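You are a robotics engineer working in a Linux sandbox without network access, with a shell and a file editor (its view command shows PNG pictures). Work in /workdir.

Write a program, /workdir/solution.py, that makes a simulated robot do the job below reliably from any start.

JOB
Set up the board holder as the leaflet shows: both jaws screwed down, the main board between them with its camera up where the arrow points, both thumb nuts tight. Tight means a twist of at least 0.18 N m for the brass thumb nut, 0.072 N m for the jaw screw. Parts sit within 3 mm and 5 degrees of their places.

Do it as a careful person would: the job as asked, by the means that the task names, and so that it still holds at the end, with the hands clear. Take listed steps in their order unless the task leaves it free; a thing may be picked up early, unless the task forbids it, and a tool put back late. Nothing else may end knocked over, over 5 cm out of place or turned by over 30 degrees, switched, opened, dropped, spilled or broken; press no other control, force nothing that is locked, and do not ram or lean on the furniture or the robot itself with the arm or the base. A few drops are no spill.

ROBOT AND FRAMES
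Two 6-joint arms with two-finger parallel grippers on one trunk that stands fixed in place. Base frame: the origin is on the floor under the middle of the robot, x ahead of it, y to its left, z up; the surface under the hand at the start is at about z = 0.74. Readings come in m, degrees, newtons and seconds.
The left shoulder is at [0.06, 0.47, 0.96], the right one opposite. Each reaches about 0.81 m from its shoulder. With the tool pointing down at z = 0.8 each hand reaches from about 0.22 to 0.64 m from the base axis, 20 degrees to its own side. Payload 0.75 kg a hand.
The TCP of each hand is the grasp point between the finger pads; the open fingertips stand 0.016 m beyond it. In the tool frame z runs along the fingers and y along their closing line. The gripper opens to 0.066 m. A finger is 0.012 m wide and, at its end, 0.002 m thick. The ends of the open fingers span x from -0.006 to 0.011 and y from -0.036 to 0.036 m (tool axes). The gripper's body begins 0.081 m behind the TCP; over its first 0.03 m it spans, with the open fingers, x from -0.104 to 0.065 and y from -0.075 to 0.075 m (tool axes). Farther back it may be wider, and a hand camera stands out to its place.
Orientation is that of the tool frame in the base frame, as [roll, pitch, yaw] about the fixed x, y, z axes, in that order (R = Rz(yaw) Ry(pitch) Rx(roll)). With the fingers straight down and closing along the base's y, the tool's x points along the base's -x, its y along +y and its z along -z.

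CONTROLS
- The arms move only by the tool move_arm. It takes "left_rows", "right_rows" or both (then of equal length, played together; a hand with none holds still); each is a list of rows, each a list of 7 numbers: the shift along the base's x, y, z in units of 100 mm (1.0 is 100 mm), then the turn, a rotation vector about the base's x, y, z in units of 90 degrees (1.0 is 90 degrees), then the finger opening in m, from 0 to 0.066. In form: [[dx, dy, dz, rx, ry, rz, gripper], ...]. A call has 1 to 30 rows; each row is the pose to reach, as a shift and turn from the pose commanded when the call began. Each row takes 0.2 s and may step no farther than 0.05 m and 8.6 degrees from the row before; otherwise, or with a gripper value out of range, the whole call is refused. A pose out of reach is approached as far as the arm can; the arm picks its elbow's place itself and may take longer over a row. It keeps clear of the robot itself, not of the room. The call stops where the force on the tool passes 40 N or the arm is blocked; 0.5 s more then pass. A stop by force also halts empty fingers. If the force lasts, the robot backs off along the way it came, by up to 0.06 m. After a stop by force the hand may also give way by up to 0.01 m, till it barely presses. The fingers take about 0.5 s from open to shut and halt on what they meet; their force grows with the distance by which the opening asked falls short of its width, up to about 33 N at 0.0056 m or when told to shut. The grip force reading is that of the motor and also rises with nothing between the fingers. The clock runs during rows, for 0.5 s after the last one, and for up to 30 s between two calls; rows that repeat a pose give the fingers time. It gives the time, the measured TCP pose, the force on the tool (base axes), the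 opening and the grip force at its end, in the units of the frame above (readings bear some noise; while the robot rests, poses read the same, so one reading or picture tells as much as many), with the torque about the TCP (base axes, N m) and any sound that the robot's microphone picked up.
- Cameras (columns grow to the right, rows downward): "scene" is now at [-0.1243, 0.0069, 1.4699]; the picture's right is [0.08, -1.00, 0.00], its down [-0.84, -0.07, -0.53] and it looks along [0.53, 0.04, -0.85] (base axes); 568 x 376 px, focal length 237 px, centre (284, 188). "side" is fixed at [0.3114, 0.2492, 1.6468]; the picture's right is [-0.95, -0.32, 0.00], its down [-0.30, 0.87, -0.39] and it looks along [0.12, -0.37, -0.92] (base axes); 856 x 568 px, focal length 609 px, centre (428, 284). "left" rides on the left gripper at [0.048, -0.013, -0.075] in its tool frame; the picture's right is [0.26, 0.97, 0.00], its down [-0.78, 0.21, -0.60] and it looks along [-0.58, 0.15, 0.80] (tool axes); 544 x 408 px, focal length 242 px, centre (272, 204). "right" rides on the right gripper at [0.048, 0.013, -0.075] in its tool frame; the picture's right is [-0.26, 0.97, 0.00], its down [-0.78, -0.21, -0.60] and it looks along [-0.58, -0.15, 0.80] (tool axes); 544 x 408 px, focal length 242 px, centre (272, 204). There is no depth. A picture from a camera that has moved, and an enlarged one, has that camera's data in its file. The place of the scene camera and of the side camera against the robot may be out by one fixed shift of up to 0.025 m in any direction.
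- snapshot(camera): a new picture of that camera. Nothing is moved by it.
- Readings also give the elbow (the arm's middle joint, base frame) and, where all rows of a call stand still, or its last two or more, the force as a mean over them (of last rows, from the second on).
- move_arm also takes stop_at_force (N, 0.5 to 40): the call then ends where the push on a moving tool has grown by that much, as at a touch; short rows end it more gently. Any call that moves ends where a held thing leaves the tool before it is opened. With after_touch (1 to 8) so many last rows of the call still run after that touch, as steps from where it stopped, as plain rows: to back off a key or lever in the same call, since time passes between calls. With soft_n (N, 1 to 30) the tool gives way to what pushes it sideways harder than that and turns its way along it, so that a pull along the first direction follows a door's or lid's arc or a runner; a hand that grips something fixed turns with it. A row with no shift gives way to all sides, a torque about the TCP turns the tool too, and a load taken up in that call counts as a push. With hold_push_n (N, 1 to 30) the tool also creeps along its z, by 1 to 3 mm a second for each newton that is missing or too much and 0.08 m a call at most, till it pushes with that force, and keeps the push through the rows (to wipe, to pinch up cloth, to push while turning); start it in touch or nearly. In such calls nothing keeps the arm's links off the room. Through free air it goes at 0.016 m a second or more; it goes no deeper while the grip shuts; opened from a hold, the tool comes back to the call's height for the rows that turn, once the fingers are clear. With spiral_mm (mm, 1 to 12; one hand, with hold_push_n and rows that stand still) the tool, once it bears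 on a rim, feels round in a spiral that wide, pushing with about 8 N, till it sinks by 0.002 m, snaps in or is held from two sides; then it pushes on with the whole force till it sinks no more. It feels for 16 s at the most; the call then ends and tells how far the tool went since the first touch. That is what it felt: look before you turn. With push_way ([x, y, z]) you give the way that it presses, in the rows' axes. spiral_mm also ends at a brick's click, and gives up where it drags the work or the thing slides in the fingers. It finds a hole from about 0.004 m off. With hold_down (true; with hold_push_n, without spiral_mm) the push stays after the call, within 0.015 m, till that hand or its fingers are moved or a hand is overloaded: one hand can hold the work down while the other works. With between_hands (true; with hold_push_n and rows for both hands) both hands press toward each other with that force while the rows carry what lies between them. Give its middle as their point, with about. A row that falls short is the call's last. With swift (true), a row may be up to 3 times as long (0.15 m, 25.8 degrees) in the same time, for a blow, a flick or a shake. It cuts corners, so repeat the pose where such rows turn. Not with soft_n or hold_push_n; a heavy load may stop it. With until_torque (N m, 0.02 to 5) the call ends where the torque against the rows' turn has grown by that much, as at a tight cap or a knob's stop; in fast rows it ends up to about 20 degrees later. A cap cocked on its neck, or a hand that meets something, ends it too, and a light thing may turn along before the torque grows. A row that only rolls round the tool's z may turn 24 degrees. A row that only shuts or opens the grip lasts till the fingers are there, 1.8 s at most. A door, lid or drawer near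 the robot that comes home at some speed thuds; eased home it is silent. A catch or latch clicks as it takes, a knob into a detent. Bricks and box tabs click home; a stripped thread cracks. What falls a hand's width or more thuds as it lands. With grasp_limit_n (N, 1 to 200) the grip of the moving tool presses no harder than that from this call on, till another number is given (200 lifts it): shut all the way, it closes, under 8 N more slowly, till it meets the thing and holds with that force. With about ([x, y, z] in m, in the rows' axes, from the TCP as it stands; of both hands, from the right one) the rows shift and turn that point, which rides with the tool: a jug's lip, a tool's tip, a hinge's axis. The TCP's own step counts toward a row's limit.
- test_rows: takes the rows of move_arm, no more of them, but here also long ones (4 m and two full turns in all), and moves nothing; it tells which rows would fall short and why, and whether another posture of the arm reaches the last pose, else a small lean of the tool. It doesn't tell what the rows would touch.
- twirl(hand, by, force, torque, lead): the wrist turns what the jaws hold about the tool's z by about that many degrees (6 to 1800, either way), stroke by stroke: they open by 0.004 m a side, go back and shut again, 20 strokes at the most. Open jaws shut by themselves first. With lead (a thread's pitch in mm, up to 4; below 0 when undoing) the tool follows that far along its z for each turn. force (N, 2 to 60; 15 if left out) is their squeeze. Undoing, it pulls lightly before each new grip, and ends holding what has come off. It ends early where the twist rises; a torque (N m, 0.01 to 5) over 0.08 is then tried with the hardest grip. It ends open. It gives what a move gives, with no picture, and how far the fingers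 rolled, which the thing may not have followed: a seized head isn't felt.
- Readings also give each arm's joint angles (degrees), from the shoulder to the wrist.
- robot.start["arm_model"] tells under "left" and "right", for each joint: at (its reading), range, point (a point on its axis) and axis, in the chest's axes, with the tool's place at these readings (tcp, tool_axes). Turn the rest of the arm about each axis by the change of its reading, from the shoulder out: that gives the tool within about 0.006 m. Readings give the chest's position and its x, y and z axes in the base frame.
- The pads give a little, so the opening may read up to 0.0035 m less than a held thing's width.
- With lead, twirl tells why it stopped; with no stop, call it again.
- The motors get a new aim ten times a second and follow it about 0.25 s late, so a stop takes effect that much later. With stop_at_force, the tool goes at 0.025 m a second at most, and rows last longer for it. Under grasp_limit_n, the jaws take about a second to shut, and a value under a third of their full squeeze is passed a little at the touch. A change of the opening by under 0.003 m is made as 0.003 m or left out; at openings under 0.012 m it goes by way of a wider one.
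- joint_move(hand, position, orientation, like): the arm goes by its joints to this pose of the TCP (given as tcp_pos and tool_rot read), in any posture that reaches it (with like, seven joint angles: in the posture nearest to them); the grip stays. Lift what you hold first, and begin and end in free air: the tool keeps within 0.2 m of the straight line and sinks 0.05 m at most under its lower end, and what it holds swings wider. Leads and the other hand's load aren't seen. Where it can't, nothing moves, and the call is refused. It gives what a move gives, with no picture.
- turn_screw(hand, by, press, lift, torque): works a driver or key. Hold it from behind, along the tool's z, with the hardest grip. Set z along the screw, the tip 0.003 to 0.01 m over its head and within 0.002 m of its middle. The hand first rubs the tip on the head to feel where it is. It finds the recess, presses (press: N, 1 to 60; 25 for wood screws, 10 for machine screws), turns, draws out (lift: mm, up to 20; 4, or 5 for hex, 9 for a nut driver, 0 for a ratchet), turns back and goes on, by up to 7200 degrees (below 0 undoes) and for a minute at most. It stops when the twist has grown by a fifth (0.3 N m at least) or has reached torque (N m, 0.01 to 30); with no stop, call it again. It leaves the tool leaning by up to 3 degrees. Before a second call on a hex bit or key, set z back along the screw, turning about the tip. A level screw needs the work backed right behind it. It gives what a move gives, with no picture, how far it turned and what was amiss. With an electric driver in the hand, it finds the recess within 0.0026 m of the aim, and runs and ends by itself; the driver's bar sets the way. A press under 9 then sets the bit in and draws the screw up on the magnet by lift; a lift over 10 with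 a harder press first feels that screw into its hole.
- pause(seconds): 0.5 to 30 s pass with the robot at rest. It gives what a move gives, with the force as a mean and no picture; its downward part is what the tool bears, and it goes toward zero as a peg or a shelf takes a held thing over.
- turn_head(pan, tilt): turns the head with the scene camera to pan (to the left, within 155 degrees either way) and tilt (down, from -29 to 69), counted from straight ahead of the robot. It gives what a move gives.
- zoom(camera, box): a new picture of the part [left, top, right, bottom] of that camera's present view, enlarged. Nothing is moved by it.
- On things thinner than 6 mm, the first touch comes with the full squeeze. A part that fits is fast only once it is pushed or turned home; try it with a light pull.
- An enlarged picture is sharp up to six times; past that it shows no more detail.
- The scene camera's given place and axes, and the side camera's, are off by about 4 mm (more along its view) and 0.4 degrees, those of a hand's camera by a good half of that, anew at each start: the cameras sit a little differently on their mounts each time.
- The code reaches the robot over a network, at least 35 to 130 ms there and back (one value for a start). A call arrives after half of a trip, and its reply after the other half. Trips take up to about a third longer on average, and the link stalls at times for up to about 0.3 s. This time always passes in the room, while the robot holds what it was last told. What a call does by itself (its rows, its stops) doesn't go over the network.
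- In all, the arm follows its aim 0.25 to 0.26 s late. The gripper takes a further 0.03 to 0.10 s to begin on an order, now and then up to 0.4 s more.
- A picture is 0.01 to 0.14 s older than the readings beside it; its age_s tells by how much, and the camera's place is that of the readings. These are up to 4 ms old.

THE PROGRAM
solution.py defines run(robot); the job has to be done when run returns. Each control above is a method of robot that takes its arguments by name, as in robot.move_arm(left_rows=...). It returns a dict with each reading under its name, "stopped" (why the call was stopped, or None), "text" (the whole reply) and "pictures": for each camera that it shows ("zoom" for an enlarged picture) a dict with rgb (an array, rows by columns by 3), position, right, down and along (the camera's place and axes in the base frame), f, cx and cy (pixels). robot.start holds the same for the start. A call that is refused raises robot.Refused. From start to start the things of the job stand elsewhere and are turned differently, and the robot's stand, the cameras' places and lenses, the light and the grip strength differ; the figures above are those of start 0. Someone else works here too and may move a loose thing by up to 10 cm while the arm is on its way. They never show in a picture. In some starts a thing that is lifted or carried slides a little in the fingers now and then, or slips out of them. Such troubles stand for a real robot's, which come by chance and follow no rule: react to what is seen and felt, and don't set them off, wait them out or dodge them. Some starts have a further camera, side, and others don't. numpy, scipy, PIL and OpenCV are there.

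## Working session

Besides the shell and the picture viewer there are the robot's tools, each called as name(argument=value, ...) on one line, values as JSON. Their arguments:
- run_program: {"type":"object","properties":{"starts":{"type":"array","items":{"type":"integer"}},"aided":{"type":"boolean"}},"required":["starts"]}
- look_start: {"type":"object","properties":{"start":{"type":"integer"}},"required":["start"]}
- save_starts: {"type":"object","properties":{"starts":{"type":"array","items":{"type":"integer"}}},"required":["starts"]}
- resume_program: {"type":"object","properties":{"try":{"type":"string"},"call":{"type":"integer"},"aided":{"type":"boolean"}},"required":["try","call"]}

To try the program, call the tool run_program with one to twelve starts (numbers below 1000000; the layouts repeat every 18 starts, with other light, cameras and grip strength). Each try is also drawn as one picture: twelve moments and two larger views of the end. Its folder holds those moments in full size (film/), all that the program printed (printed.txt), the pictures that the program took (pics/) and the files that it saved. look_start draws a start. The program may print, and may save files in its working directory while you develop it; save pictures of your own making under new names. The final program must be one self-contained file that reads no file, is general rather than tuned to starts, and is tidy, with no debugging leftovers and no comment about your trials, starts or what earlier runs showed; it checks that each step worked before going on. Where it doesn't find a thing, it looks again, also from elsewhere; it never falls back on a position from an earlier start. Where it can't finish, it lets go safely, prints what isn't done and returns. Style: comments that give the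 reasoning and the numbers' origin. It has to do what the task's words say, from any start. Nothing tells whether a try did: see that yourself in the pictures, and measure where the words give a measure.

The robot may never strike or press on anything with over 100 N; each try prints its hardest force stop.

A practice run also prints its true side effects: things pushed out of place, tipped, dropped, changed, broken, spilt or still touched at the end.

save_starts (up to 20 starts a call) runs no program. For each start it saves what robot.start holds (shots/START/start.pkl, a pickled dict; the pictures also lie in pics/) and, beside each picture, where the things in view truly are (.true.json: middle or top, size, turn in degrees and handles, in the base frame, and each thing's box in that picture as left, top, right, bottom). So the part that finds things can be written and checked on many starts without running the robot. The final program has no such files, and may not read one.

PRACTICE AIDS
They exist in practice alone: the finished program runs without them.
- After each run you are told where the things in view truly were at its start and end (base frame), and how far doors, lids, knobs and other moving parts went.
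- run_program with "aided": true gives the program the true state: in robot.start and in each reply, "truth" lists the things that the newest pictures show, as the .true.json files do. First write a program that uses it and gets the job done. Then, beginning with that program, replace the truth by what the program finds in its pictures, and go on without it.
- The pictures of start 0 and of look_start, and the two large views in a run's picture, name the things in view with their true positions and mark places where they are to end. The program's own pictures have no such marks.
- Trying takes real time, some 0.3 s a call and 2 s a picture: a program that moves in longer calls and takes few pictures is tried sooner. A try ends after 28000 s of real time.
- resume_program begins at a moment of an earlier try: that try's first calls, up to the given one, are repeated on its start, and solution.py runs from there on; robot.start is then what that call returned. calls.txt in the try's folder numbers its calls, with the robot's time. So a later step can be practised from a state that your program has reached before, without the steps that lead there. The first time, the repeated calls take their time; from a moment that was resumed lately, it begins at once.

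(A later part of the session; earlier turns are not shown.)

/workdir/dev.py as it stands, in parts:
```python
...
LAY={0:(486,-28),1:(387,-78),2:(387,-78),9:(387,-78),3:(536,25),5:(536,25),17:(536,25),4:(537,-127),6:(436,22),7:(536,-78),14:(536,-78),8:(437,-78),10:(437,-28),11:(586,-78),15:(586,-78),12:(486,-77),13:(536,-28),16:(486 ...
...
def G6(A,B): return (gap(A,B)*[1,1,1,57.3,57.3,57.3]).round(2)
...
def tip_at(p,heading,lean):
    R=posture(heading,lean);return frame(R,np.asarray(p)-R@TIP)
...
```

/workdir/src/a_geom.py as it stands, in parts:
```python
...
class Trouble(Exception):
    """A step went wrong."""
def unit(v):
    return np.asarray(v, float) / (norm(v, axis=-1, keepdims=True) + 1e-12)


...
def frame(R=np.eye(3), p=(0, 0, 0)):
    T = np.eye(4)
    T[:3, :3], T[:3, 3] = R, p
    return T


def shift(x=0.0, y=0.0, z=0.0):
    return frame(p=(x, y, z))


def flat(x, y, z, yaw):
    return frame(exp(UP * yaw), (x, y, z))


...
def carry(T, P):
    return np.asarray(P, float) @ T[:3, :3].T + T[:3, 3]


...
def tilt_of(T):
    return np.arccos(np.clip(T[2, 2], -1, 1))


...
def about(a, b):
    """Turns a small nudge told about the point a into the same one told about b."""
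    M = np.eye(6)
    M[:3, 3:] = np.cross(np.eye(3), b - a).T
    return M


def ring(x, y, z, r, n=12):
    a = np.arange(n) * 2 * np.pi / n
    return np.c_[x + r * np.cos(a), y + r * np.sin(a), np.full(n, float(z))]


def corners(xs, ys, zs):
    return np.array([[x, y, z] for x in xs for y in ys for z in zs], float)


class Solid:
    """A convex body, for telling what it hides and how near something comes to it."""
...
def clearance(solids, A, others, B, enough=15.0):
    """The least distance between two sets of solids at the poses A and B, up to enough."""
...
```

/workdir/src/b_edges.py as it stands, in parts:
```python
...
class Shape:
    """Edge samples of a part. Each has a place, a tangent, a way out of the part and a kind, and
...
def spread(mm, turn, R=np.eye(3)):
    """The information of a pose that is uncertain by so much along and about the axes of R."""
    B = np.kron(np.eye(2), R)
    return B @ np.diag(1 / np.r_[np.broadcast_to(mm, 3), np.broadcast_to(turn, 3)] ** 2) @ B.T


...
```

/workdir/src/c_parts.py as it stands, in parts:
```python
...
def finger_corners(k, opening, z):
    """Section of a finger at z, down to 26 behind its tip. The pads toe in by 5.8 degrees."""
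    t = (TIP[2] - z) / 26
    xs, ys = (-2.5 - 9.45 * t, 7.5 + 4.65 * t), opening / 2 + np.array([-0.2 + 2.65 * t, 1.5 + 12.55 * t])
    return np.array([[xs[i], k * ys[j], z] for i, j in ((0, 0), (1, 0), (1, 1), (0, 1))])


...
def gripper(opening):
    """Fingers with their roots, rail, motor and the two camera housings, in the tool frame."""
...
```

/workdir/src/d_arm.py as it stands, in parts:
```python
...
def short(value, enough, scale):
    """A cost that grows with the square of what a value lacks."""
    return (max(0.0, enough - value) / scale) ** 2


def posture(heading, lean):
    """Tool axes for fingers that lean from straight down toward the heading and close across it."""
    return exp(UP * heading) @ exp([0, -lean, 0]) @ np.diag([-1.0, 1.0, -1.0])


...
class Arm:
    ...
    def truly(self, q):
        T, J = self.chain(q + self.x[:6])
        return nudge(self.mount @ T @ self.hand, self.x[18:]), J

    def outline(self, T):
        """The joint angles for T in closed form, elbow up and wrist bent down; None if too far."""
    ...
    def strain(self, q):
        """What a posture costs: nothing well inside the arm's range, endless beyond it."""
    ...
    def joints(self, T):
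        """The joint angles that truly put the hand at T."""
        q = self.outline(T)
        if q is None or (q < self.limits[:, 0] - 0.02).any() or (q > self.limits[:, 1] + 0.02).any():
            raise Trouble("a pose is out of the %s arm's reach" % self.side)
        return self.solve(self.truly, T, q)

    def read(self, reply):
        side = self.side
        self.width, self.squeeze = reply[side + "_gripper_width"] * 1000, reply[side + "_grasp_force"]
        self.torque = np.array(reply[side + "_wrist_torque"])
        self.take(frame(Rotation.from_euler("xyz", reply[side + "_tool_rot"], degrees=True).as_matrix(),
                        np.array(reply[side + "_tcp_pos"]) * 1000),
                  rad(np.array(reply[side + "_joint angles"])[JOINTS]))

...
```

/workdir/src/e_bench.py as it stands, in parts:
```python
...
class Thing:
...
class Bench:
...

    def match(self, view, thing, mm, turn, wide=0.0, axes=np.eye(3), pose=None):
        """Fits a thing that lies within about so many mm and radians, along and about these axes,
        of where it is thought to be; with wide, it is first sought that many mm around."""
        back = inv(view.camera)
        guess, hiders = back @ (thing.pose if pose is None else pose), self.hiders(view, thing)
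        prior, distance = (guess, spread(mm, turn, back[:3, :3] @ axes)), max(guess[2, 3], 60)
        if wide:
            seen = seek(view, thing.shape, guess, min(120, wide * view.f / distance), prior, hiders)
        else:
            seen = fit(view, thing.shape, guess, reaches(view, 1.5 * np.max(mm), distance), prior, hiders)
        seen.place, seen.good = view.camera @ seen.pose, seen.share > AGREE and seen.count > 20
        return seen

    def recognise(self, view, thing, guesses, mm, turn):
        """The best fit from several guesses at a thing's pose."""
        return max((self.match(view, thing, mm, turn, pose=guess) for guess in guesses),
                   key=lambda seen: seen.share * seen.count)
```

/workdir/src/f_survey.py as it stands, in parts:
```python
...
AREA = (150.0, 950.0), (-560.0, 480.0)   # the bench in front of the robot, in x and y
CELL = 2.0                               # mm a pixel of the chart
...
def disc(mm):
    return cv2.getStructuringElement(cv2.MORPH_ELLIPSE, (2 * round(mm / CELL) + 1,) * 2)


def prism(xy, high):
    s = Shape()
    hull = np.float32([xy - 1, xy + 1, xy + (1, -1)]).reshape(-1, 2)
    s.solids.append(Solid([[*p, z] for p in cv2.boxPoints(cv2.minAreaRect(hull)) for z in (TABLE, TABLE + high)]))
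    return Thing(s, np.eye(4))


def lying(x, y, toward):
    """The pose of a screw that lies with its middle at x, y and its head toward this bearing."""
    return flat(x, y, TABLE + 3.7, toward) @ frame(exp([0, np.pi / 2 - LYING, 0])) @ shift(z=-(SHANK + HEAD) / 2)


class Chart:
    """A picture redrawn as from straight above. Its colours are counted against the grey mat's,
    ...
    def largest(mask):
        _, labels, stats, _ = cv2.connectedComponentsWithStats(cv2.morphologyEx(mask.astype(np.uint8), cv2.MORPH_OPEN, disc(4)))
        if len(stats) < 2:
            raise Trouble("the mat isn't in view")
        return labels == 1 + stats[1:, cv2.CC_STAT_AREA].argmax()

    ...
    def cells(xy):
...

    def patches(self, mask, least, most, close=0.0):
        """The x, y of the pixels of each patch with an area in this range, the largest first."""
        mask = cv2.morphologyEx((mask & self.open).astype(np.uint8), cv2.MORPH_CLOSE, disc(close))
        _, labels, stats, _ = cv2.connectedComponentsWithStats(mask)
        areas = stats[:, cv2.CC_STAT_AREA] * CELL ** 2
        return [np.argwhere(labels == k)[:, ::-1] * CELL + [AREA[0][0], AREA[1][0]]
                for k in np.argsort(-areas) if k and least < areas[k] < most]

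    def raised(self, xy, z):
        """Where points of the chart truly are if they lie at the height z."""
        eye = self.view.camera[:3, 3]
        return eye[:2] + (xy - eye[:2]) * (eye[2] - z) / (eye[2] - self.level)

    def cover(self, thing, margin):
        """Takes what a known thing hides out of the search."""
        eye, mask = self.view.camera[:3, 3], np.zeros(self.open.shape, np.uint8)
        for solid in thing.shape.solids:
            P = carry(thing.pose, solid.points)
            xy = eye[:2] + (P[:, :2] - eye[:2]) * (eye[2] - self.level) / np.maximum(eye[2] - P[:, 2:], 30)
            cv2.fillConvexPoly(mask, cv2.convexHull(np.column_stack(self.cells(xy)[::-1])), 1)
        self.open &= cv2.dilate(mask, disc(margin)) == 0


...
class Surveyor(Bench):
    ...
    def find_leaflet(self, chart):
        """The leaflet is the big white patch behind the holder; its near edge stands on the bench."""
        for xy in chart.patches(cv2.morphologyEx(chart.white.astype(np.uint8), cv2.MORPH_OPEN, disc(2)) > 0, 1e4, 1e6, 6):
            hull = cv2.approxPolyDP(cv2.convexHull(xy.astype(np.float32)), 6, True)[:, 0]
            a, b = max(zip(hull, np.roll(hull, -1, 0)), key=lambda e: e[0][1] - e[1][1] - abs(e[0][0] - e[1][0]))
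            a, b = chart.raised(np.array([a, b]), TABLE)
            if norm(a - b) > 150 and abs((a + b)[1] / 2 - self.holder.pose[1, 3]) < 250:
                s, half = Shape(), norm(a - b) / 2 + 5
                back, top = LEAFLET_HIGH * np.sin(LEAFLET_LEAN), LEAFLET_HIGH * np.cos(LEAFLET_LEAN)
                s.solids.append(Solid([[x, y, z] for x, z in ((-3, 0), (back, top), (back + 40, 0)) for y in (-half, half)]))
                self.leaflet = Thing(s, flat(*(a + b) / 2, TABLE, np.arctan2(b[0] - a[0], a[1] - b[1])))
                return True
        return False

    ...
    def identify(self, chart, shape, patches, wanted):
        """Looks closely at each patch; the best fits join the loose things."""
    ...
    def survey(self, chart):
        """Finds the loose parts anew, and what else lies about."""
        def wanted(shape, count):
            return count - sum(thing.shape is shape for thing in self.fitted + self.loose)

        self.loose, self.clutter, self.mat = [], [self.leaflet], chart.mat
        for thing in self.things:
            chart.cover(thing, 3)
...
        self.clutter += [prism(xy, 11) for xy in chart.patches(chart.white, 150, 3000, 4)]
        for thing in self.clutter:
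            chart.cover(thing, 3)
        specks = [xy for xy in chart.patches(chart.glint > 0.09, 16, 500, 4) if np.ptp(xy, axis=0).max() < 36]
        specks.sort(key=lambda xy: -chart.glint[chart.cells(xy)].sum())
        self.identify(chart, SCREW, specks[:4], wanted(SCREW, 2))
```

View /tmp/a.png

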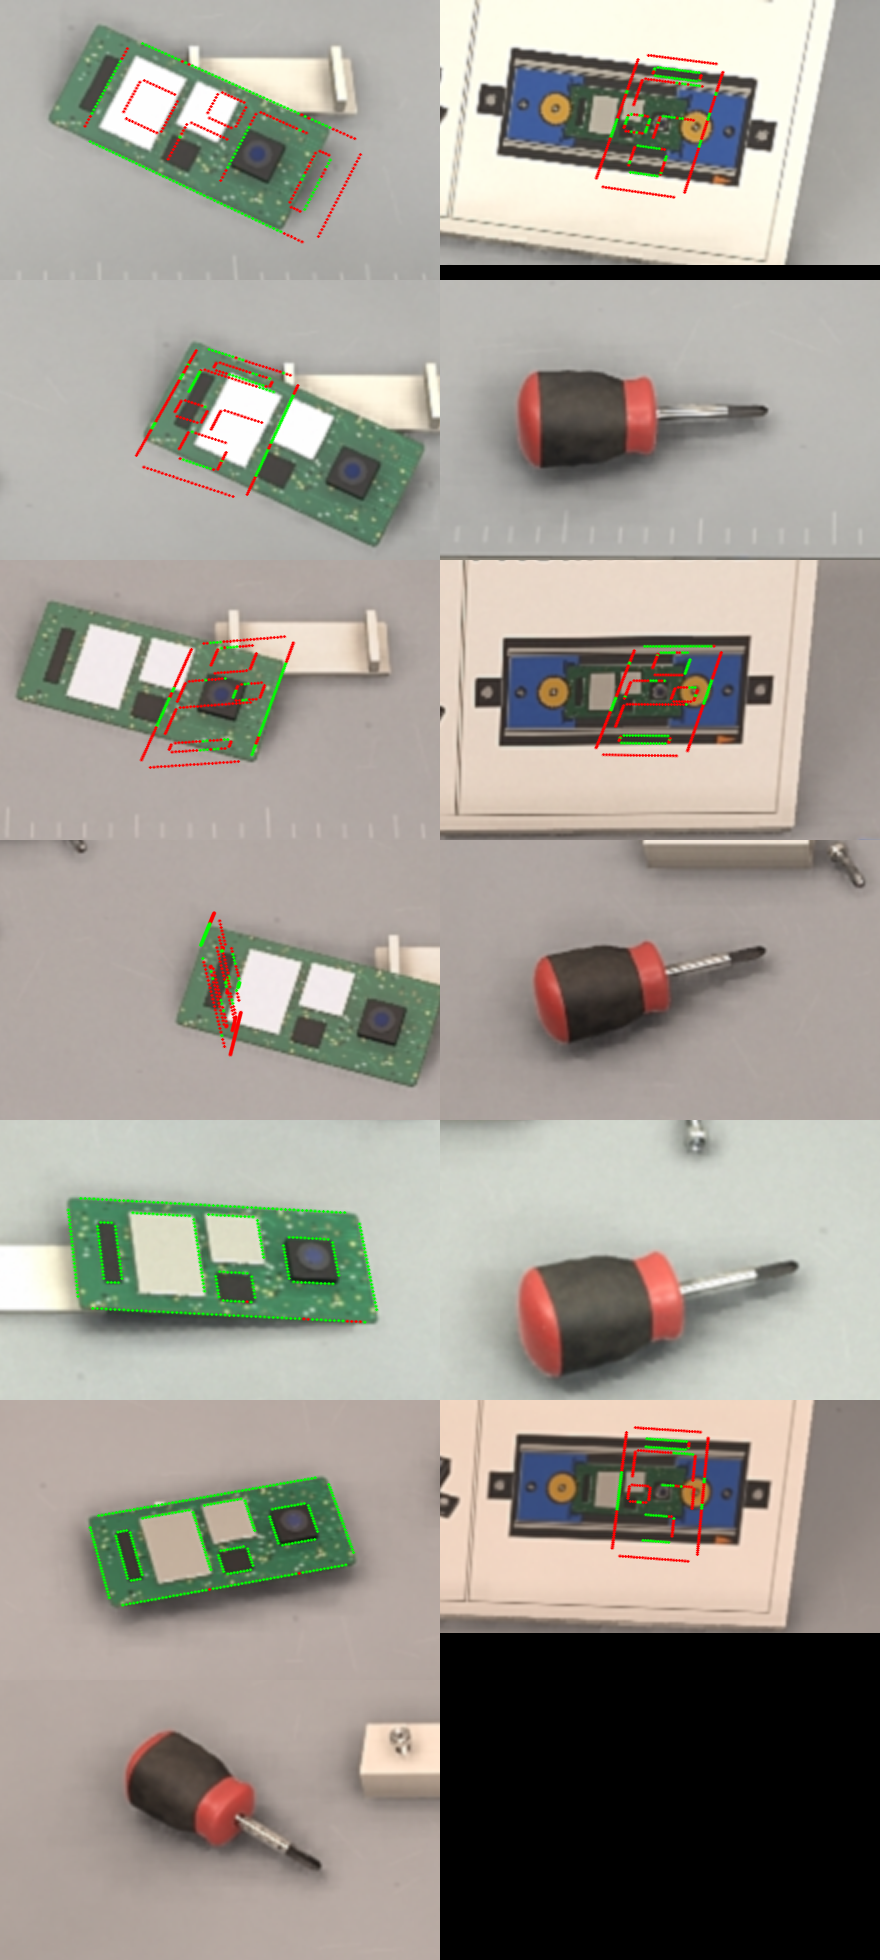

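```bash
cd /workdir; python - <<'E'
import re
s=open('src/f_survey.py').read()
s=s.replace('''        for shape, mask, least, most, count in ((JAW, chart.blue, 1200, 6000, 2), (NUT, chart.gold, 250, 1500, 2),
                                                (BOARD, chart.green, 1000, 7000, 1), (BLOCK, chart.white, 900, 4500, 1)):
            self.identify(chart, shape, chart.patches(mask, least, most, 6)[:4], wanted(shape, count))
        # The driver's handle is red at both ends, and its shaft goes on from the smaller one.
        reds = [chart.raised(xy, TABLE + 17) for xy in chart.patches(chart.red, 40, 2000, 2)[:2]]
        if reds:
            collar, way = reds[-1].mean(0), unit(reds[-1].mean(0) - reds[0].mean(0))
            shaft = np.vstack([ring(*(collar + way * k), 0, 4)[:, :2] for k in (0, 50)])
            self.clutter += [prism(np.vstack(reds), 34), prism(shaft, 19)]
''','''        # Areas in square mm. The board's green is cut up by its shields, so wider gaps are closed.
        for shape, count, mask, *sizes in ((JAW, 2, chart.blue, 1200, 6000, 6), (NUT, 2, chart.gold, 250, 1500, 2),
                                           (BOARD, 1, chart.green, 1000, 7000, 18), (BLOCK, 1, chart.white, 900, 4500, 6)):
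            self.identify(chart, shape, chart.patches(mask, *sizes)[:4], wanted(shape, count))
        # The driver stays where it is: a red and black handle 34 thick, with a bright shaft.
        for xy in chart.patches(chart.red | chart.dark | (chart.glint > 0.12), 900, 6000, 4):
            red = xy[chart.red[chart.cells(xy)]]
            if len(red) > 10:
                self.clutter += [prism(chart.raised(red, TABLE + 17), 34), prism(chart.raised(xy, TABLE + 17), 19)]
''')
s=s.replace('''        return ((xy - [AREA[0][0], AREA[1][0]]) / CELL).round().astype(np.int32)
''','''        """The rows and columns of points of the chart."""
        return tuple(((xy - [AREA[0][0], AREA[1][0]]) / CELL).round().astype(np.int32).T[::-1])
''')
s=s.replace("cv2.convexHull(self.cells(xy))","cv2.convexHull(np.column_stack(self.cells(xy)[::-1]))")
s=s.replace("chart.glint[tuple(chart.cells(xy).T[::-1])].sum()","chart.glint[chart.cells(xy)].sum()")
open('src/f_survey.py','w').write(s)
E
rm -f /tmp/a.png; python /tmp/sv.py 2>&1 | cut -c1-200 | grep -c "ard("; python - <<'E'
exec(open('/workdir/dev.py').read())
st=pickle.load(open('/workdir/shots/0/start.pkl','rb'))
class Rb: start=st
b=Bench(Rb)
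for a in b.arms:
    print(deg(a.limits).T,a.upper,a.fore,a.shoulder,deg(a.crank))
    rng=np.random.default_rng(0);e=[]
    for i in range(300):
        T=tip_at((rng.uniform(250,600),rng.uniform(-300,300),rng.uniform(750,900)),rng.uniform(-3,3),rng.uniform(-.7,.7));q=a.outline(T)
        if q is not None: e.append(np.abs(G6(a.truly(q)[0],T)))
    print(len(e),np.max(e,0))
E
```

```text
10
[[-175. -104.    2. -175. -105. -175.]
 [ 175.   70.  178.  175.  126.  175.]] 305.8652808018589 300.05004495500447 [ 59.9 470.  959.9] 11.22635241340798
139 [0.3  0.26 0.38 0.05 0.06 0.05]
[[-175. -104.    2. -175. -105. -175.]
 [ 175.   70.  178.  175.  126.  175.]] 305.8406284325222 300.00432299833113 [  59.9 -470.   959.9] 11.215868764190734
138 [0.22 0.22 0.24 0.06 0.05 0.05]
```

View /tmp/a.png

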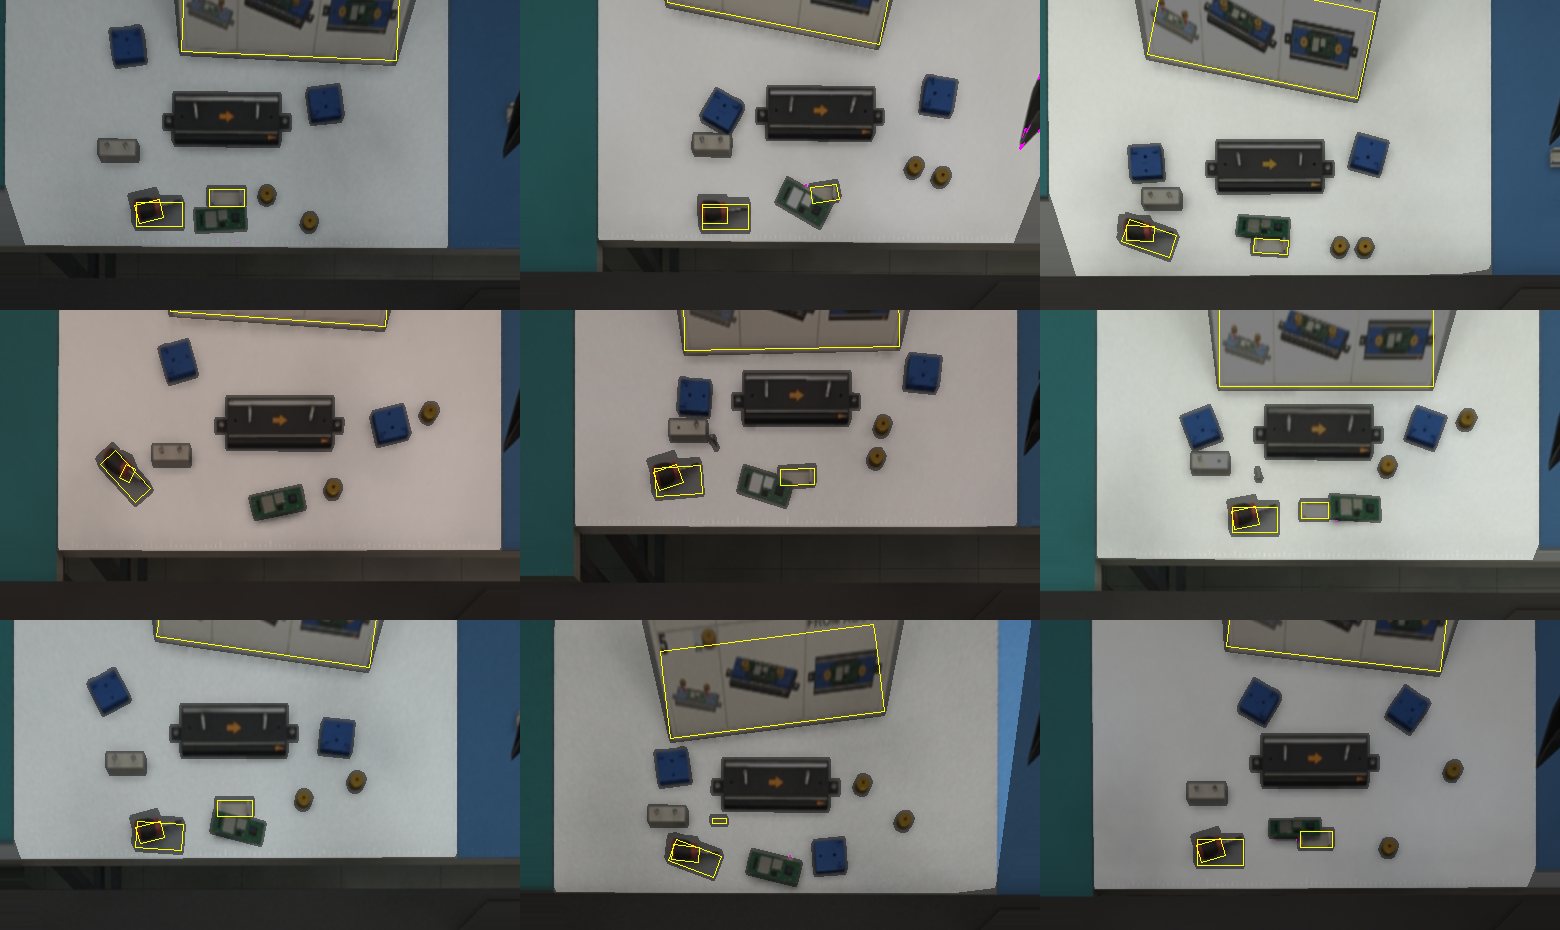

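```bash
cd /workdir; python - <<'E'
s=open('src/f_survey.py').read()
s=s.replace('''        for xy in chart.patches(chart.red | chart.dark | (chart.glint > 0.12), 900, 6000, 4):
            red = xy[chart.red[chart.cells(xy)]]
            if len(red) > 10:
                self.clutter += [prism(chart.raised(red, TABLE + 17), 34), prism(chart.raised(xy, TABLE + 17), 19)]
''','''        thick = opened(chart.red | chart.dark, 6)
        for xy in chart.patches(chart.red | chart.dark | (chart.glint > 0.12), 900, 6000, 4):
            cells, xy = chart.cells(xy), chart.raised(xy, TABLE + 17)
            if chart.red[cells].any() and thick[cells].any():
                self.clutter += [prism(xy[thick[cells]], 34), prism(xy, 19)]
''')
s=s.replace('''def prism(xy, high):''','''def opened(mask, mm):
    return cv2.morphologyEx(mask.astype(np.uint8), cv2.MORPH_OPEN, disc(mm)) > 0


def prism(xy, high):''')
s=s.replace("cv2.connectedComponentsWithStats(cv2.morphologyEx(mask.astype(np.uint8), cv2.MORPH_OPEN, disc(4)))","cv2.connectedComponentsWithStats(opened(mask, 4).astype(np.uint8))")
s=s.replace("chart.patches(cv2.morphologyEx(chart.white.astype(np.uint8), cv2.MORPH_OPEN, disc(2)) > 0, 1e4, 1e6, 6)","chart.patches(opened(chart.white, 2), 1e4, 1e6, 6)")
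open('src/f_survey.py','w').write(s)
s=open('src/e_bench.py').read()
s=s.replace('''    def match(self, view, thing, mm, turn, wide=0.0, axes=np.eye(3), pose=None):
        """Fits a thing that lies within about so many mm and radians, along and about these axes,
        of where it is thought to be; with wide, it is first sought that many mm around."""
        back = inv(view.camera)
        guess, hiders = back @ (thing.pose if pose is None else pose), self.hiders(view, thing)
        prior, distance = (guess, spread(mm, turn, back[:3, :3] @ axes)), max(guess[2, 3], 60)
''','''    def match(self, view, thing, mm, turn, wide=0.0, axes=None, pose=None):
        """Fits a thing that lies within about so many mm and radians, along and about these axes,
        of where it is thought to be; with wide, it is first sought that many mm around."""
        back, pose = inv(view.camera), thing.pose if pose is None else pose
        guess, hiders = back @ pose, self.hiders(view, thing)
        axes = back @ (shift(*pose[:3, 3]) if axes is None else axes)
        lever = about(guess[:3, 3], axes[:3, 3])
        prior, distance = (guess, lever.T @ spread(mm, turn, axes[:3, :3]) @ lever), max(guess[2, 3], 60)
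''')
s=s.replace('''    def recognise(self, view, thing, guesses, mm, turn):
        """The best fit from several guesses at a thing's pose."""
        return max((self.match(view, thing, mm, turn, pose=guess) for guess in guesses),''','''    def recognise(self, view, thing, guesses, mm, turn, axes=None):
        """The best fit from several guesses at a thing's pose."""
        return max((self.match(view, thing, mm, turn, axes=axes, pose=guess) for guess in guesses),''')
open('src/e_bench.py','w').write(s)
E
cat > src/g_plan.py <<'E'


# ----------------------------------------------------------------------------------------------
# Planning: which arm takes a part how, so that both ends of its way are in reach and clear
# ----------------------------------------------------------------------------------------------

CARRY = 60.0   # parts travel this high: just over the studs, so that one that slips out falls little
HEADINGS = rad(np.arange(-180, 180, 15))
LEANS = rad([0, 10, 20, 28, 35, 41, 47, -15, -28, -36, -43])


def lifted(T, mm):
    return shift(z=mm) @ T


def lowest(solids, T):
    return min(carry(T, solid.points)[:, 2].min() for solid in solids)


def pinch_pose(x, y, low, high, heading, lean):
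    """The tool pose with the fingers' lowest corner at the height low, and with the middle of what
    they cover from there up to high at x, y."""
    R = posture(0, lean)
    root, tip = finger_corners(1, 0, -10), finger_corners(1, 0, TIP[2])
    path = np.array([root[0], tip[0], tip[1], root[1]]) @ R.T
    edge = np.vstack([np.linspace(a, b, 50) for a, b in zip(path, path[1:])])
    bottom = edge[:, 2].min()
    covered = edge[edge[:, 2] < bottom + 0.7 * (high - low), 0]
    return flat(x, y, low, heading) @ frame(R, (-(covered.min() + covered.max()) / 2, 0, -bottom))


class Grasp:
    """The tool's pose on a part, the part's width there, the opening to come in with, and a cost."""

    def __init__(self, pose, width, opening, cost=0.0):
        self.pose, self.width, self.opening, self.cost = pose, width, opening, cost


@functools.lru_cache(None)
def grasps(shape):
    quarters = [(k * np.pi / 2, k % 2) for k in range(4)]
    if shape is JAW:     # by its upper half, to stay over the rails; off its middle to gain reach
        return [Grasp(frame(exp(UP * heading)) @ pinch_pose(-back * np.sign(lean), 0, 6, JAW_HIGH, 0, lean),
                      60 - 2 * odd, 66, (back / 20) ** 2 - 0.3 * odd)
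                for heading, odd in quarters for lean in LEANS for back in ((0, 10, 20) if lean else (0,))]
    if shape is BOARD:   # by its camera block, since the sheet is too thin to pinch off the mat
        return [Grasp(pinch_pose(30, 0, 1, 4.2, heading, lean), 16, 26 - 2 * odd, 0.8 * odd + (lean / 0.6) ** 2)
                for heading, odd in quarters for lean in LEANS]
    if shape is NUT:
        return [Grasp(pinch_pose(0, 0, 5, NUT_HIGH, 0, lean), 2 * NUT_R, 40) for lean in LEANS]
    steep = rad([52, 65, 80, 95, 110, 125])   # for a screw that lies
    return [Grasp(frame(posture(0, lean), UP * (SHANK - 0.5)) @ shift(*-TIP), 2 * HEAD_R, 19)
            for lean in np.r_[LEANS, steep, -steep]]


def aliases(shape, pose):
    """The poses that a round part might as well be said to have."""
    if shape not in (NUT, SCREW):
        return [pose]
    if tilt_of(pose) < 0.5:
        return [flat(*pose[:3, 3], heading) for heading in HEADINGS]
    axis = pose[:3, 2]
    level = unit(np.cross(UP, axis))
    return [frame(np.c_[np.cross(k * level, axis), k * level, axis], pose[:3, 3]) for k in (1, -1)]


class Seat:
    """Where a part is to go. Its point meets the mouth of the seat so far (entry) over its final
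    pose. The mouth belongs to the guide; a seat on the mat has none."""

    def __init__(self, shape, pose, guide=None, entry=0.0, point=(0, 0, 0), cost=0.0):
        self.pose, self.guide, self.entry, self.point, self.cost = pose, guide, entry, np.array(point, float), cost
        self.poses = aliases(shape, pose)


class Planner(Surveyor):
    def room(self, T, opening, but=None):
        """How near the fingers, and how near the rest of the gripper, come to anything."""
        solids = gripper(round(opening))
        fingers, body = solids[0:3:2], solids[1:4:2] + solids[4:]
        tips = lowest(fingers, T)
        near, far = 6.0 if tips > TABLE - 0.5 else 0.0, min(20.0, lowest(body, T) - TABLE)
        for thing in self.things:
            if thing is not but and far > 0:
                beside = [s for s in thing.shape.solids if carry(thing.pose, s.points)[:, 2].max() > tips + 0.5]
                near = clearance(fingers, T, beside, thing.pose, near)
                far = clearance(body, T, thing.shape.solids, thing.pose, far)
        return near, far

    def effort(self, arm, T, opening, thing, quick=False):
        """What it costs to work at T: strain, lean, a grazing view of the fingertips, little room."""
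        cost = arm.strain(arm.outline(T))
        if cost < np.inf:
            sight = deg(np.arcsin(unit(carry(T, arm.eye[:3, 3]) - carry(T, TIP))[2]))
            cost += (0.2 * arm.strain(arm.outline(lifted(T, CARRY))) + (1 + T[2, 2]) * 4 + short(sight, 40, 16)
                     + short(90 - sight, 20 * (thing.shape is SCREW), 8))
        if cost < np.inf and not quick:
            near, far = self.room(T, opening, thing)
            near = 6.0 if thing.shape is BOARD else near   # these fingers stay within its outline
            cost += np.inf if near < 0.7 or far < 3 else short(near, 5, 2) + short(far, 16, 5)
        return cost

    def options(self, thing, poses, quick=False):
        """For each arm and grasp, the cost and the pose of the best of these poses."""
        table = {}
        for arm in self.arms:
            for grasp in grasps(thing.shape):
                rough = [self.effort(arm, pose @ grasp.pose, grasp.opening, thing, True) for pose in poses]
                best = np.inf, poses[0]
                for k in np.argsort(rough):
                    if rough[k] >= best[0]:
                        break
                    cost = rough[k] if quick else self.effort(arm, poses[k] @ grasp.pose, grasp.opening, thing)
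                    best = min(best, (cost, poses[k]), key=lambda entry: entry[0])
                table[arm, grasp] = best
        return table

    @staticmethod
    def pair(take, put):
        """The cheapest arm and grasp for a way from one table of options to another."""
        arm, grasp = min(take, key=lambda key: take[key][0] + put[key][0] + key[1].cost)
        return take[arm, grasp][0] + put[arm, grasp][0] + grasp.cost, arm, grasp, take[arm, grasp][1]

    def spots(self, thing):
        """Free places on the mat, the roomiest first."""
        mat, found = cv2.erode(self.mat, disc(50)), []
        solids = [(s, inv(other.pose)) for other in self.things if other is not thing for s in other.shape.solids]
        for xy in corners(np.arange(250, 620, 20), np.arange(-260, 261, 20), (TABLE + 2,)):
            free = min(s.distance(carry(back, xy)) for s, back in solids) - thing.shape.solids[0].radius
            if mat[Chart.cells(xy[:2])] and free > 10:
                found.append((-min(free, 40), norm(xy[:2] - (380, 0)), xy[:2]))
        spots = []
        for _, _, xy in sorted(found, key=lambda entry: entry[:2]):
            if all(norm(xy - other) > 55 for other in spots):
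                spots.append(xy)
        return spots[:12]

    def halts(self, thing):
        """Seats at which a part may be put down to be taken anew, by the other hand if need be."""
        shape, yaws = thing.shape, (0,) if thing.shape is NUT else HEADINGS[::2]
        seats = [Seat(shape, lying(x, y, yaw) if shape is SCREW else flat(x, y, TABLE, yaw), cost=3 + 2 * (shape is SCREW))
                 for x, y in self.spots(thing) for yaw in yaws]
        for jaw in self.fitted if shape is SCREW else ():
            if jaw.shape is JAW and not self.screw_in(jaw, thing):
                seats.append(self.hole(jaw, 3))
        return seats

    def screw_in(self, jaw, but=None):
        mouth = carry(jaw.pose, (HOLE_X - JAW_X, 0, JAW_HIGH))
        return any(thing.shape is SCREW and thing is not but and norm(thing.middle - mouth) < 12 for thing in self.things)

    def hole(self, jaw, cost=0.0):
        """A screw slides down its hole till its tip is 0.8 into the plate."""
        x = np.sign((inv(self.holder.pose) @ jaw.pose)[0, 3]) * HOLE_X
        return Seat(SCREW, self.holder.pose @ shift(x, 0, PLATE - 0.8), jaw, JAW_HIGH + 0.8, cost=cost)

    def plan(self, things, seat):
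        """The part to take and the first leg of its way to the seat: arm, grasp, pose and seat."""
        ways = []
        for thing in things:
            take, put = self.options(thing, aliases(thing.shape, thing.pose)), self.options(thing, seat.poses)
            cost, *leg = self.pair(take, put)
            ways.append((cost, thing, *leg, seat, take, put))
        for _, thing, *_, take, put in list(ways) if min(way[0] for way in ways) > 7 else ():
            def through(halt, quick):
                there = self.options(thing, halt.poses, quick)
                cost, *leg = self.pair(take, there)
                return cost + halt.cost + self.pair(there, put)[0], thing, *leg, halt
            halts = sorted(self.halts(thing), key=lambda halt: through(halt, True)[0])
            ways += [through(halt, False) for halt in halts[:8]]
        best = min(ways, key=lambda way: way[0])
        if best[0] == np.inf:
            raise Trouble("no hand can take it there")
        self.note("plan", best[0], best[2].side, best[3].width, best[5] is seat)
        return best[1:6]

    def sweep(self, thing, low, high, opening):
        """The arm, lean and falling headings for turning a part: half a turn if the arm allows it.
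        A leaning hand has to swing round the part, which makes for shorter strokes."""
        ways, headings = [], rad(np.arange(350, -190, -10))
        for arm in self.arms:
            for lean in LEANS:
                poses = [pinch_pose(*thing.pose[:2, 3], low, high, heading, lean) for heading in headings[:36]]
                costs = np.array([self.effort(arm, T, opening, thing) for T in poses] * 2)
                rolls = np.array([arm.outline(T)[5] if cost < np.inf else 0 for T, cost in zip(poses, costs)] * 2)
                for first in range(36):
                    for last in range(first + 3, first + 19):
                        run = slice(first, last + 1)
                        if np.abs(np.diff(rolls[run])).max() < 1:
                            cost = (costs[run].mean() + costs[run].max()) / 2 + 30 / (last - first)
                            ways.append((cost, arm, lean, headings[first], headings[last]))
        best = min(ways, key=lambda way: way[0])
        if best[0] == np.inf:
            raise Trouble("no hand can turn it")
        self.note("sweep", best[0], best[1].side, deg(best[2:]))
        return best[1:]

    def route(self, arm, T):
        """Joint angles from here to T, with the shoulder raised on the way as far as is needed."""
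        def room(q):
            hand = arm.truly(q)[0]
            loads = [(gripper(round(arm.grip if arm.held is None else arm.width)), hand)]
            loads += [(arm.held.shape.solids, hand @ arm.hold)] if arm.held else []
            return min(min(lowest(solids, pose) - TABLE, clearance(solids, pose, thing.shape.solids, thing.pose))
                       for solids, pose in loads for thing in self.things if thing is not arm.held)

        start, end = arm.q, arm.joints(T)
        need = min(13.0, room(start) - 3, room(end) - 3)
        along = np.linspace(0, 1, int(np.max(deg(np.abs(end - start)) / (4, 4, 4, 7, 7, 7))) + 3)[1:]
        along = (along + (1 - np.cos(np.pi * along)) / 2) / 2   # gently off and gently to rest
        for lift in rad([0, 4, 8, 14, 22, 32]):
            path = start + np.outer(along, end - start)
            path[:, 1] -= lift * np.sin(np.pi * along) ** 2 / np.maximum(np.sin(np.pi * along), 1e-9) ** 1.3
            if all(room(q) >= need for q in path):
                return list(path)
        raise Trouble("the %s arm finds no free way" % arm.side)

    def note(self, *words):
        pass
E
cat > /tmp/pl.py <<'E'
exec(open('/workdir/dev.py').read())
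st=pickle.load(open('/workdir/shots/0/start.pkl','rb'))
class Rb: start=st
Planner.note=lambda s,*w:out.append(w)
def HL(T): 
    y=T[:3,1];h=np.arctan2(-y[0],y[1]);return '(h%d l%d)'%(deg(h),deg(np.arctan2(T[:3,2]@[np.cos(h),np.sin(h),0],-T[2,2])))
for lay in map(int,sys.argv[1:]):
    b=Planner(Rb);H=flat(*LAY[lay],TABLE,-np.pi/2);b.holder=Thing(HOLDER,H);seen=set();t0=time.time();lf=(LAY[lay][0]+190,LAY[lay][1],-90)
    b.mat=np.zeros((520,400),np.uint8);b.mat[Chart.cells(np.array([0,-420]))[0]:Chart.cells(np.array([0,330]))[0],int((LAY[lay][0]-220-150)/2):330]=1
    for f in sorted(glob.glob('/workdir/shots/%d/pics/*.true.json'%lay)):
        for t in json.load(open(f))['things']:
            c=np.array(t['centre'])*1000
            if tuple(c) in seen: continue
            seen.add(tuple(c))
            if 'leaflet' in t['name']: lf=(c[0],c[1],t['yaw'])
            if 'stubby' in t['name']: d=np.array([np.cos(rad(t['yaw'])),np.sin(rad(t['yaw']))]);b.clutter+=[prism(np.vstack([ring(*(c[:2]+d*k),0,17)[:,:2] for k in(-28,-8)]),34),prism(np.vstack([ring(*(c[:2]+d*k),0,17)[:,:2] for k in(-28,35)]),19)]
            for key,sh,z in(('holder jaw',JAW,TABLE),('thumb nut',NUT,TABLE),('main board',BOARD,c[2]-2),('jaw screw',SCREW,744)):
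                if key in t['name']: b.loose.append(Thing(sh,lying(c[0],c[1],rad({11:31,14:-172}[lay])) if sh is SCREW and t['tilt'] else flat(c[0],c[1],z,rad(t['yaw']))))
    b.loose.append(Thing(BLOCK,H@shift(-215,-66,0)))
    s=Shape();s.solids.append(Solid([[x,y,z] for x,z in((-3,0),(131,281),(171,0)) for y in(-200,200)]));b.clutter.append(Thing(s,flat(lf[0],lf[1],TABLE,rad(lf[2]+90))@shift(-88)))
    line=[];jaws={}
    def bring(shape,seat,tag):
        global out
        for leg in range(3):
            out=[]
            try: thing,arm,g,pose,to=b.plan([t for t in b.loose if t.shape is shape],seat)
            except Trouble as e: line.append(tag+':FAIL');thing=[t for t in b.loose if t.shape is shape][0];to=seat;thing.pose=seat.pose;break
            p=min(to.poses,key=lambda p:b.effort(arm,p@g.pose,g.opening,thing))
            line.append('%s:%s%.0f%s>%s%s'%(tag,arm.side[0],out[0][1],HL(pose@g.pose),HL(p@g.pose),'' if to is seat else '@%d,%d'%tuple(to.pose[:2,3])));thing.pose=p
            if to is seat: break
        b.loose.remove(thing);b.fitted.append(thing);return thing
    def turn(t,low,high,op):
        global out
        out=[]
        try: a,l,h0,h1=b.sweep(t,TABLE+low,TABLE+high,op);line.append('T%s%.0f(l%d %d)'%(a.side[0],out[0][1],deg(l),deg(h0-h1)))
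        except Trouble: line.append('T:FAIL')
    for k in(-1,1): jaws[k]=bring(JAW,Seat(JAW,H@flat(k*JAW_X,0,PLATE,0 if k>0 else np.pi),b.holder,27.2),'J%d'%k)
    for k in(1,-1): t=bring(SCREW,b.hole(jaws[k]),'S%d'%k);t.pose=lifted(t.pose,-5);turn(t,DECK+.6,DECK+4,17)
    bring(BOARD,Seat(BOARD,H@shift(z=DECK),b.holder,4),'B')
    for k in(-1,1): t=bring(NUT,Seat(NUT,H@shift(k*60,0,33.3),b.holder,7.7),'N%d'%k);t.pose=lifted(t.pose,-6);turn(t,DECK+7,DECK+14,36)
    print(lay,'%.0fs'%(time.time()-t0),' '.join(line),flush=True)
E
(python /tmp/pl.py 0 1 3 4 5 6 7 > /tmp/o1 2>&1 &) ; python /tmp/pl.py 11 12 13 14 15 16 17 2>&1; sleep 5; cat /tmp/o1
```

```text
11 31s J-1:r13(h84 l9)>(h149 l10)@430,-160 J-1:r10(h-30 l47)>(h0 l47) J1:l7(h-94 l35)>(h-59 l35)@470,-120 J1:r0(h30 l10)>(h0 l10) S1:l9(h-119 l34)>(h-45 l35)@586,10 S1:r4(h-165 l-43)>(h-90 l-43) Tr3(l20 140) S-1:l20(h30 l41)>(h29 l41)@420,254 S-1:l3(h-150 l40)>(h165 l-43) Tl8(l41 59) B:r2(h-18 l20)>(h0 l20) N-1:r2(h-14 l-36)>(h-119 l-36) Tr8(l41 59) N1:r0(h45 l-14)>(h-119 l-14) Tr3(l28 119)
12 10s J-1:r0(h-35 l20)>(h0 l20) J1:FAIL S1:r3(h75 l35)>(h135 l35) Tr2(l10 180) S-1:l0(h105 l20)>(h-45 l20) Tl3(l28 110) B:r0(h-89 l0)>(h-90 l0) N-1:r0(h45 l-14)>(h-105 l-15) Tr3(l20 110) N1:r0(h-135 l0)>(h-180 l0) Tr2(l0 180)
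13 9s J-1:l2(h-27 l20)>(h-90 l20) J1:r-0(h108 l10)>(h0 l10) S1:l8(h-180 l20)>(h-45 l20)@536,60 S1:r5(h-150 l-43)>(h-75 l-43) Tr2(l10 150) S-1:l0(h-180 l20)>(h-45 l20) Tl3(l28 119) B:r1(h108 l20)>(h90 l20) N-1:l1(h135 l-28)>(h119 l-27) Tl4(l28 90) N1:r0(h14 l10)>(h45 l10) Tr3(l20 119)
14 20s J-1:r3(h161 l-28)>(h-90 l-28) J1:l15(h111 l0)>(h-29 l0)@370,200 J1:r12(h60 l41)>(h90 l41) S1:l5(h75 l28)>(h-45 l28)@536,10 S1:r1(h59 l28)>(h119 l27) Tr2(l0 180) S-1:l8(h-172 l-3)>(h29 l-3)@360,214 S-1:l3(h-150 l40)>(h90 l-43) Tl5(l35 90) B:r0(h91 l10)>(h90 l10) N-1:r1(h-180 l20)>(h45 l20) Tr5(l28 80) N1:r0(h-135 l0)>(h-119 l0) Tr2(l0 180)
15 27s J-1:r12(h88 l0)>(h-60 l0)@530,-260 J-1:r10(h119 l47)>(h0 l47) J1:l4(h114 l-27)>(h150 l-28)@470,-60 J1:r-0(h150 l-14)>(h180 l-14) S1:l9(h-119 l34)>(h-45 l35)@586,10 S1:r4(h-165 l-43)>(h-90 l-43) Tr3(l20 140) S-1:l3(h-119 l34)>(h-45 l35) Tl8(l41 59) B:r2(h-31 l20)>(h0 l20) N-1:r2(h29 l-36)>(h-119 l-36) Tr8(l41 59) N1:r0(h29 l-14)>(h-119 l-14) Tr3(l28 119)
16 13s J-1:l-0(h-86 l0)>(h180 l0) J1:r4(h16 l20)>(h150 l20)@490,-260 J1:r1(h59 l-28)>(h180 l-28) S1:l0(h-165 l20)>(h-45 l20) Tr3(l20 110) S-1:l0(h-180 l0)>(h-180 l0) Tl2(l10 180) B:l0(h-100 l9)>(h-90 l10) N-1:l1(h-59 l20)>(h-150 l20) Tl2(l0 180) N1:r0(h-180 l20)>(h45 l20) Tl3(l28 119)
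17 5s J-1:l0(h-152 l-14)>(h90 l-14) J1:r1(h83 l20)>(h0 l20) S1:l5(h29 l-43)>(h150 l-43) Tr3(l28 119) S-1:l0(h-180 l10)>(h-29 l10) Tl2(l10 150) B:r4(h169 l-36)>(h180 l-36) N-1:l1(h105 l-28)>(h105 l-28) Tl3(l20 119) N1:r1(h-180 l20)>(h45 l20) Tr4(l28 90)
0 12s J-1:l-0(h37 l9)>(h0 l10) J1:r-0(h103 l0)>(h0 l0) S1:l4(h105 l10)>(h-45 l10)@486,60 S1:r1(h59 l28)>(h135 l28) Tr2(l0 180) S-1:l0(h-180 l10)>(h-45 l10) Tl2(l10 149) B:r0(h77 l10)>(h90 l10) N-1:r1(h14 l-28)>(h-150 l-28) Tl3(l20 130) N1:r0(h-180 l0)>(h-165 l0) Tr2(l0 180)
1 8s J-1:r-0(h-107 l0)>(h180 l0) J1:r1(h64 l28)>(h180 l28) S1:r0(h59 l20)>(h-180 l20) Tr2(l0 180) S-1:l0(h-180 l0)>(h-180 l0) Tl2(l0 180) B:r0(h80 l0)>(h90 l0) N-1:r0(h45 l0)>(h-180 l0) Tr2(l0 180) N1:r0(h165 l10)>(h59 l10) Tr2(l0 180)
3 20s J-1:r3(h98 l10)>(h60 l10)@430,20 J-1:l-0(h-120 l10)>(h0 l10) J1:FAIL S1:l5(h29 l-43)>(h150 l-43) Tr3(l28 119) S-1:l0(h-180 l10)>(h-29 l10) Tl2(l10 150) B:r4(h-177 l-35)>(h180 l-36) N-1:l0(h150 l-14)>(h119 l-14) Tl3(l20 119) N1:r1(h-165 l20)>(h45 l20) Tr4(l28 90)
4 13s J-1:r1(h-7 l-15)>(h180 l-14) J1:l10(h-29 l35)>(h-60 l35)@430,-140 J1:r-0(h29 l0)>(h180 l0) S1:r1(h59 l28)>(h-75 l28) Tr2(l10 180) S-1:l3(h-135 l35)>(h-59 l35) Tr4(l28 100) B:r0(h61 l0)>(h90 l0) N-1:r0(h14 l-14)>(h-119 l-14) Tr3(l28 119) N1:r0(h-90 l0)>(h-180 l0) Tr2(l0 180)
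5 11s J-1:l-0(h103 l10)>(h0 l10) J1:r1(h66 l20)>(h0 l20) S1:l5(h29 l-43)>(h150 l-43) Tr3(l28 119) S-1:l0(h-180 l10)>(h-29 l10) Tl2(l10 150) B:r5(h116 l35)>(h90 l35) N-1:r3(h-180 l0)>(h-180 l0)@370,0 N-1:l0(h-59 l10)>(h-45 l10) Tl3(l20 119) N1:r0(h29 l20)>(h45 l20) Tr4(l28 90)
6 9s J-1:l-0(h-87 l0)>(h180 l0) J1:r-0(h74 l0)>(h0 l0) S1:l1(h105 l20)>(h-59 l20) Tr2(l10 180) S-1:l0(h-180 l0)>(h-180 l0) Tl2(l10 180) B:r0(h86 l9)>(h90 l10) N-1:l0(h90 l-14)>(h105 l-15) Tl2(l0 180) N1:r0(h59 l0)>(h-105 l0) Tr2(l0 180)
7 12s J-1:r2(h103 l-28)>(h180 l-28) J1:FAIL S1:r3(h-135 l-43)>(h-75 l-43) Tr2(l0 180) S-1:l1(h75 l28)>(h-45 l28) Tl5(l35 90) B:r0(h102 l10)>(h90 l10) N-1:r1(h-135 l20)>(h45 l20) Tr5(l28 80) N1:r0(h-180 l0)>(h-119 l0) Tr2(l0 180)
```

```bash
cd /workdir; python - <<'E'
s=open('/tmp/pl.py').read()
s=s.replace("b.clutter.append(Thing(s,flat(lf[0],lf[1],TABLE,rad(lf[2]+90))@shift(-88)))","""LF={3:(661+7,-99,-2.5),12:(695,-114,-6.6),7:(750,-75,-3.9),4:(723,-33,-11),6:(621,57,-11.6),11:(693,-69,1),14:(633,-93,0),17:(699,-32,-8),10:(563,-31,7),15:(787,-52,12)}
    b.clutter.append(Thing(s,flat(*LF[lay][:2],TABLE,rad(LF[lay][2])) if lay in LF else flat(lf[0],lf[1],TABLE,rad(lf[2]+90))@shift(-88)))""")
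s=s.replace("        for leg in range(3):\n","        cand=sorted([t for t in b.loose if t.shape is shape],key=lambda t:t.pose[1,3]*(1 if tag[1]=='1' else -1));cand=cand if shape is SCREW else cand[:1]\n        for leg in range(3):\n").replace("b.plan([t for t in b.loose if t.shape is shape],seat)","b.plan(cand,seat)")
open('/tmp/pl.py','w').write(s)
E
(python /tmp/pl.py 0 3 4 5 7 10 > /tmp/o1 2>&1 &) ; python /tmp/pl.py 11 12 14 15 16 2>&1; sleep 5; cat /tmp/o1
```

```text
Traceback (most recent call last):
  File "/tmp/pl.py", line 41, in <module>
    bring(BOARD,Seat(BOARD,H@shift(z=DECK),b.holder,4),'B')
    ~~~~~^^^^^^^^^^^^^^^^^^^^^^^^^^^^^^^^^^^^^^^^^^^^^^^^^^
  File "/tmp/pl.py", line 25, in bring
    cand=sorted([t for t in b.loose if t.shape is shape],key=lambda t:t.pose[1,3]*(1 if tag[1]=='1' else -1));cand=cand if shape is SCREW else cand[:1]
  File "/tmp/pl.py", line 25, in <lambda>
    cand=sorted([t for t in b.loose if t.shape is shape],key=lambda t:t.pose[1,3]*(1 if tag[1]=='1' else -1));cand=cand if shape is SCREW else cand[:1]
                                                                                        ~~~^^^
IndexError: string index out of range
Traceback (most recent call last):
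  File "/tmp/pl.py", line 41, in <module>
    bring(BOARD,Seat(BOARD,H@shift(z=DECK),b.holder,4),'B')
    ~~~~~^^^^^^^^^^^^^^^^^^^^^^^^^^^^^^^^^^^^^^^^^^^^^^^^^^
  File "/tmp/pl.py", line 25, in bring
    cand=sorted([t for t in b.loose if t.shape is shape],key=lambda t:t.pose[1,3]*(1 if tag[1]=='1' else -1));cand=cand if shape is SCREW else cand[:1]
  File "/tmp/pl.py", line 25, in <lambda>
    cand=sorted([t for t in b.loose if t.shape is shape],key=lambda t:t.pose[1,3]*(1 if tag[1]=='1' else -1));cand=cand if shape is SCREW else cand[:1]
                                                                                        ~~~^^^
IndexError: string index out of range
```

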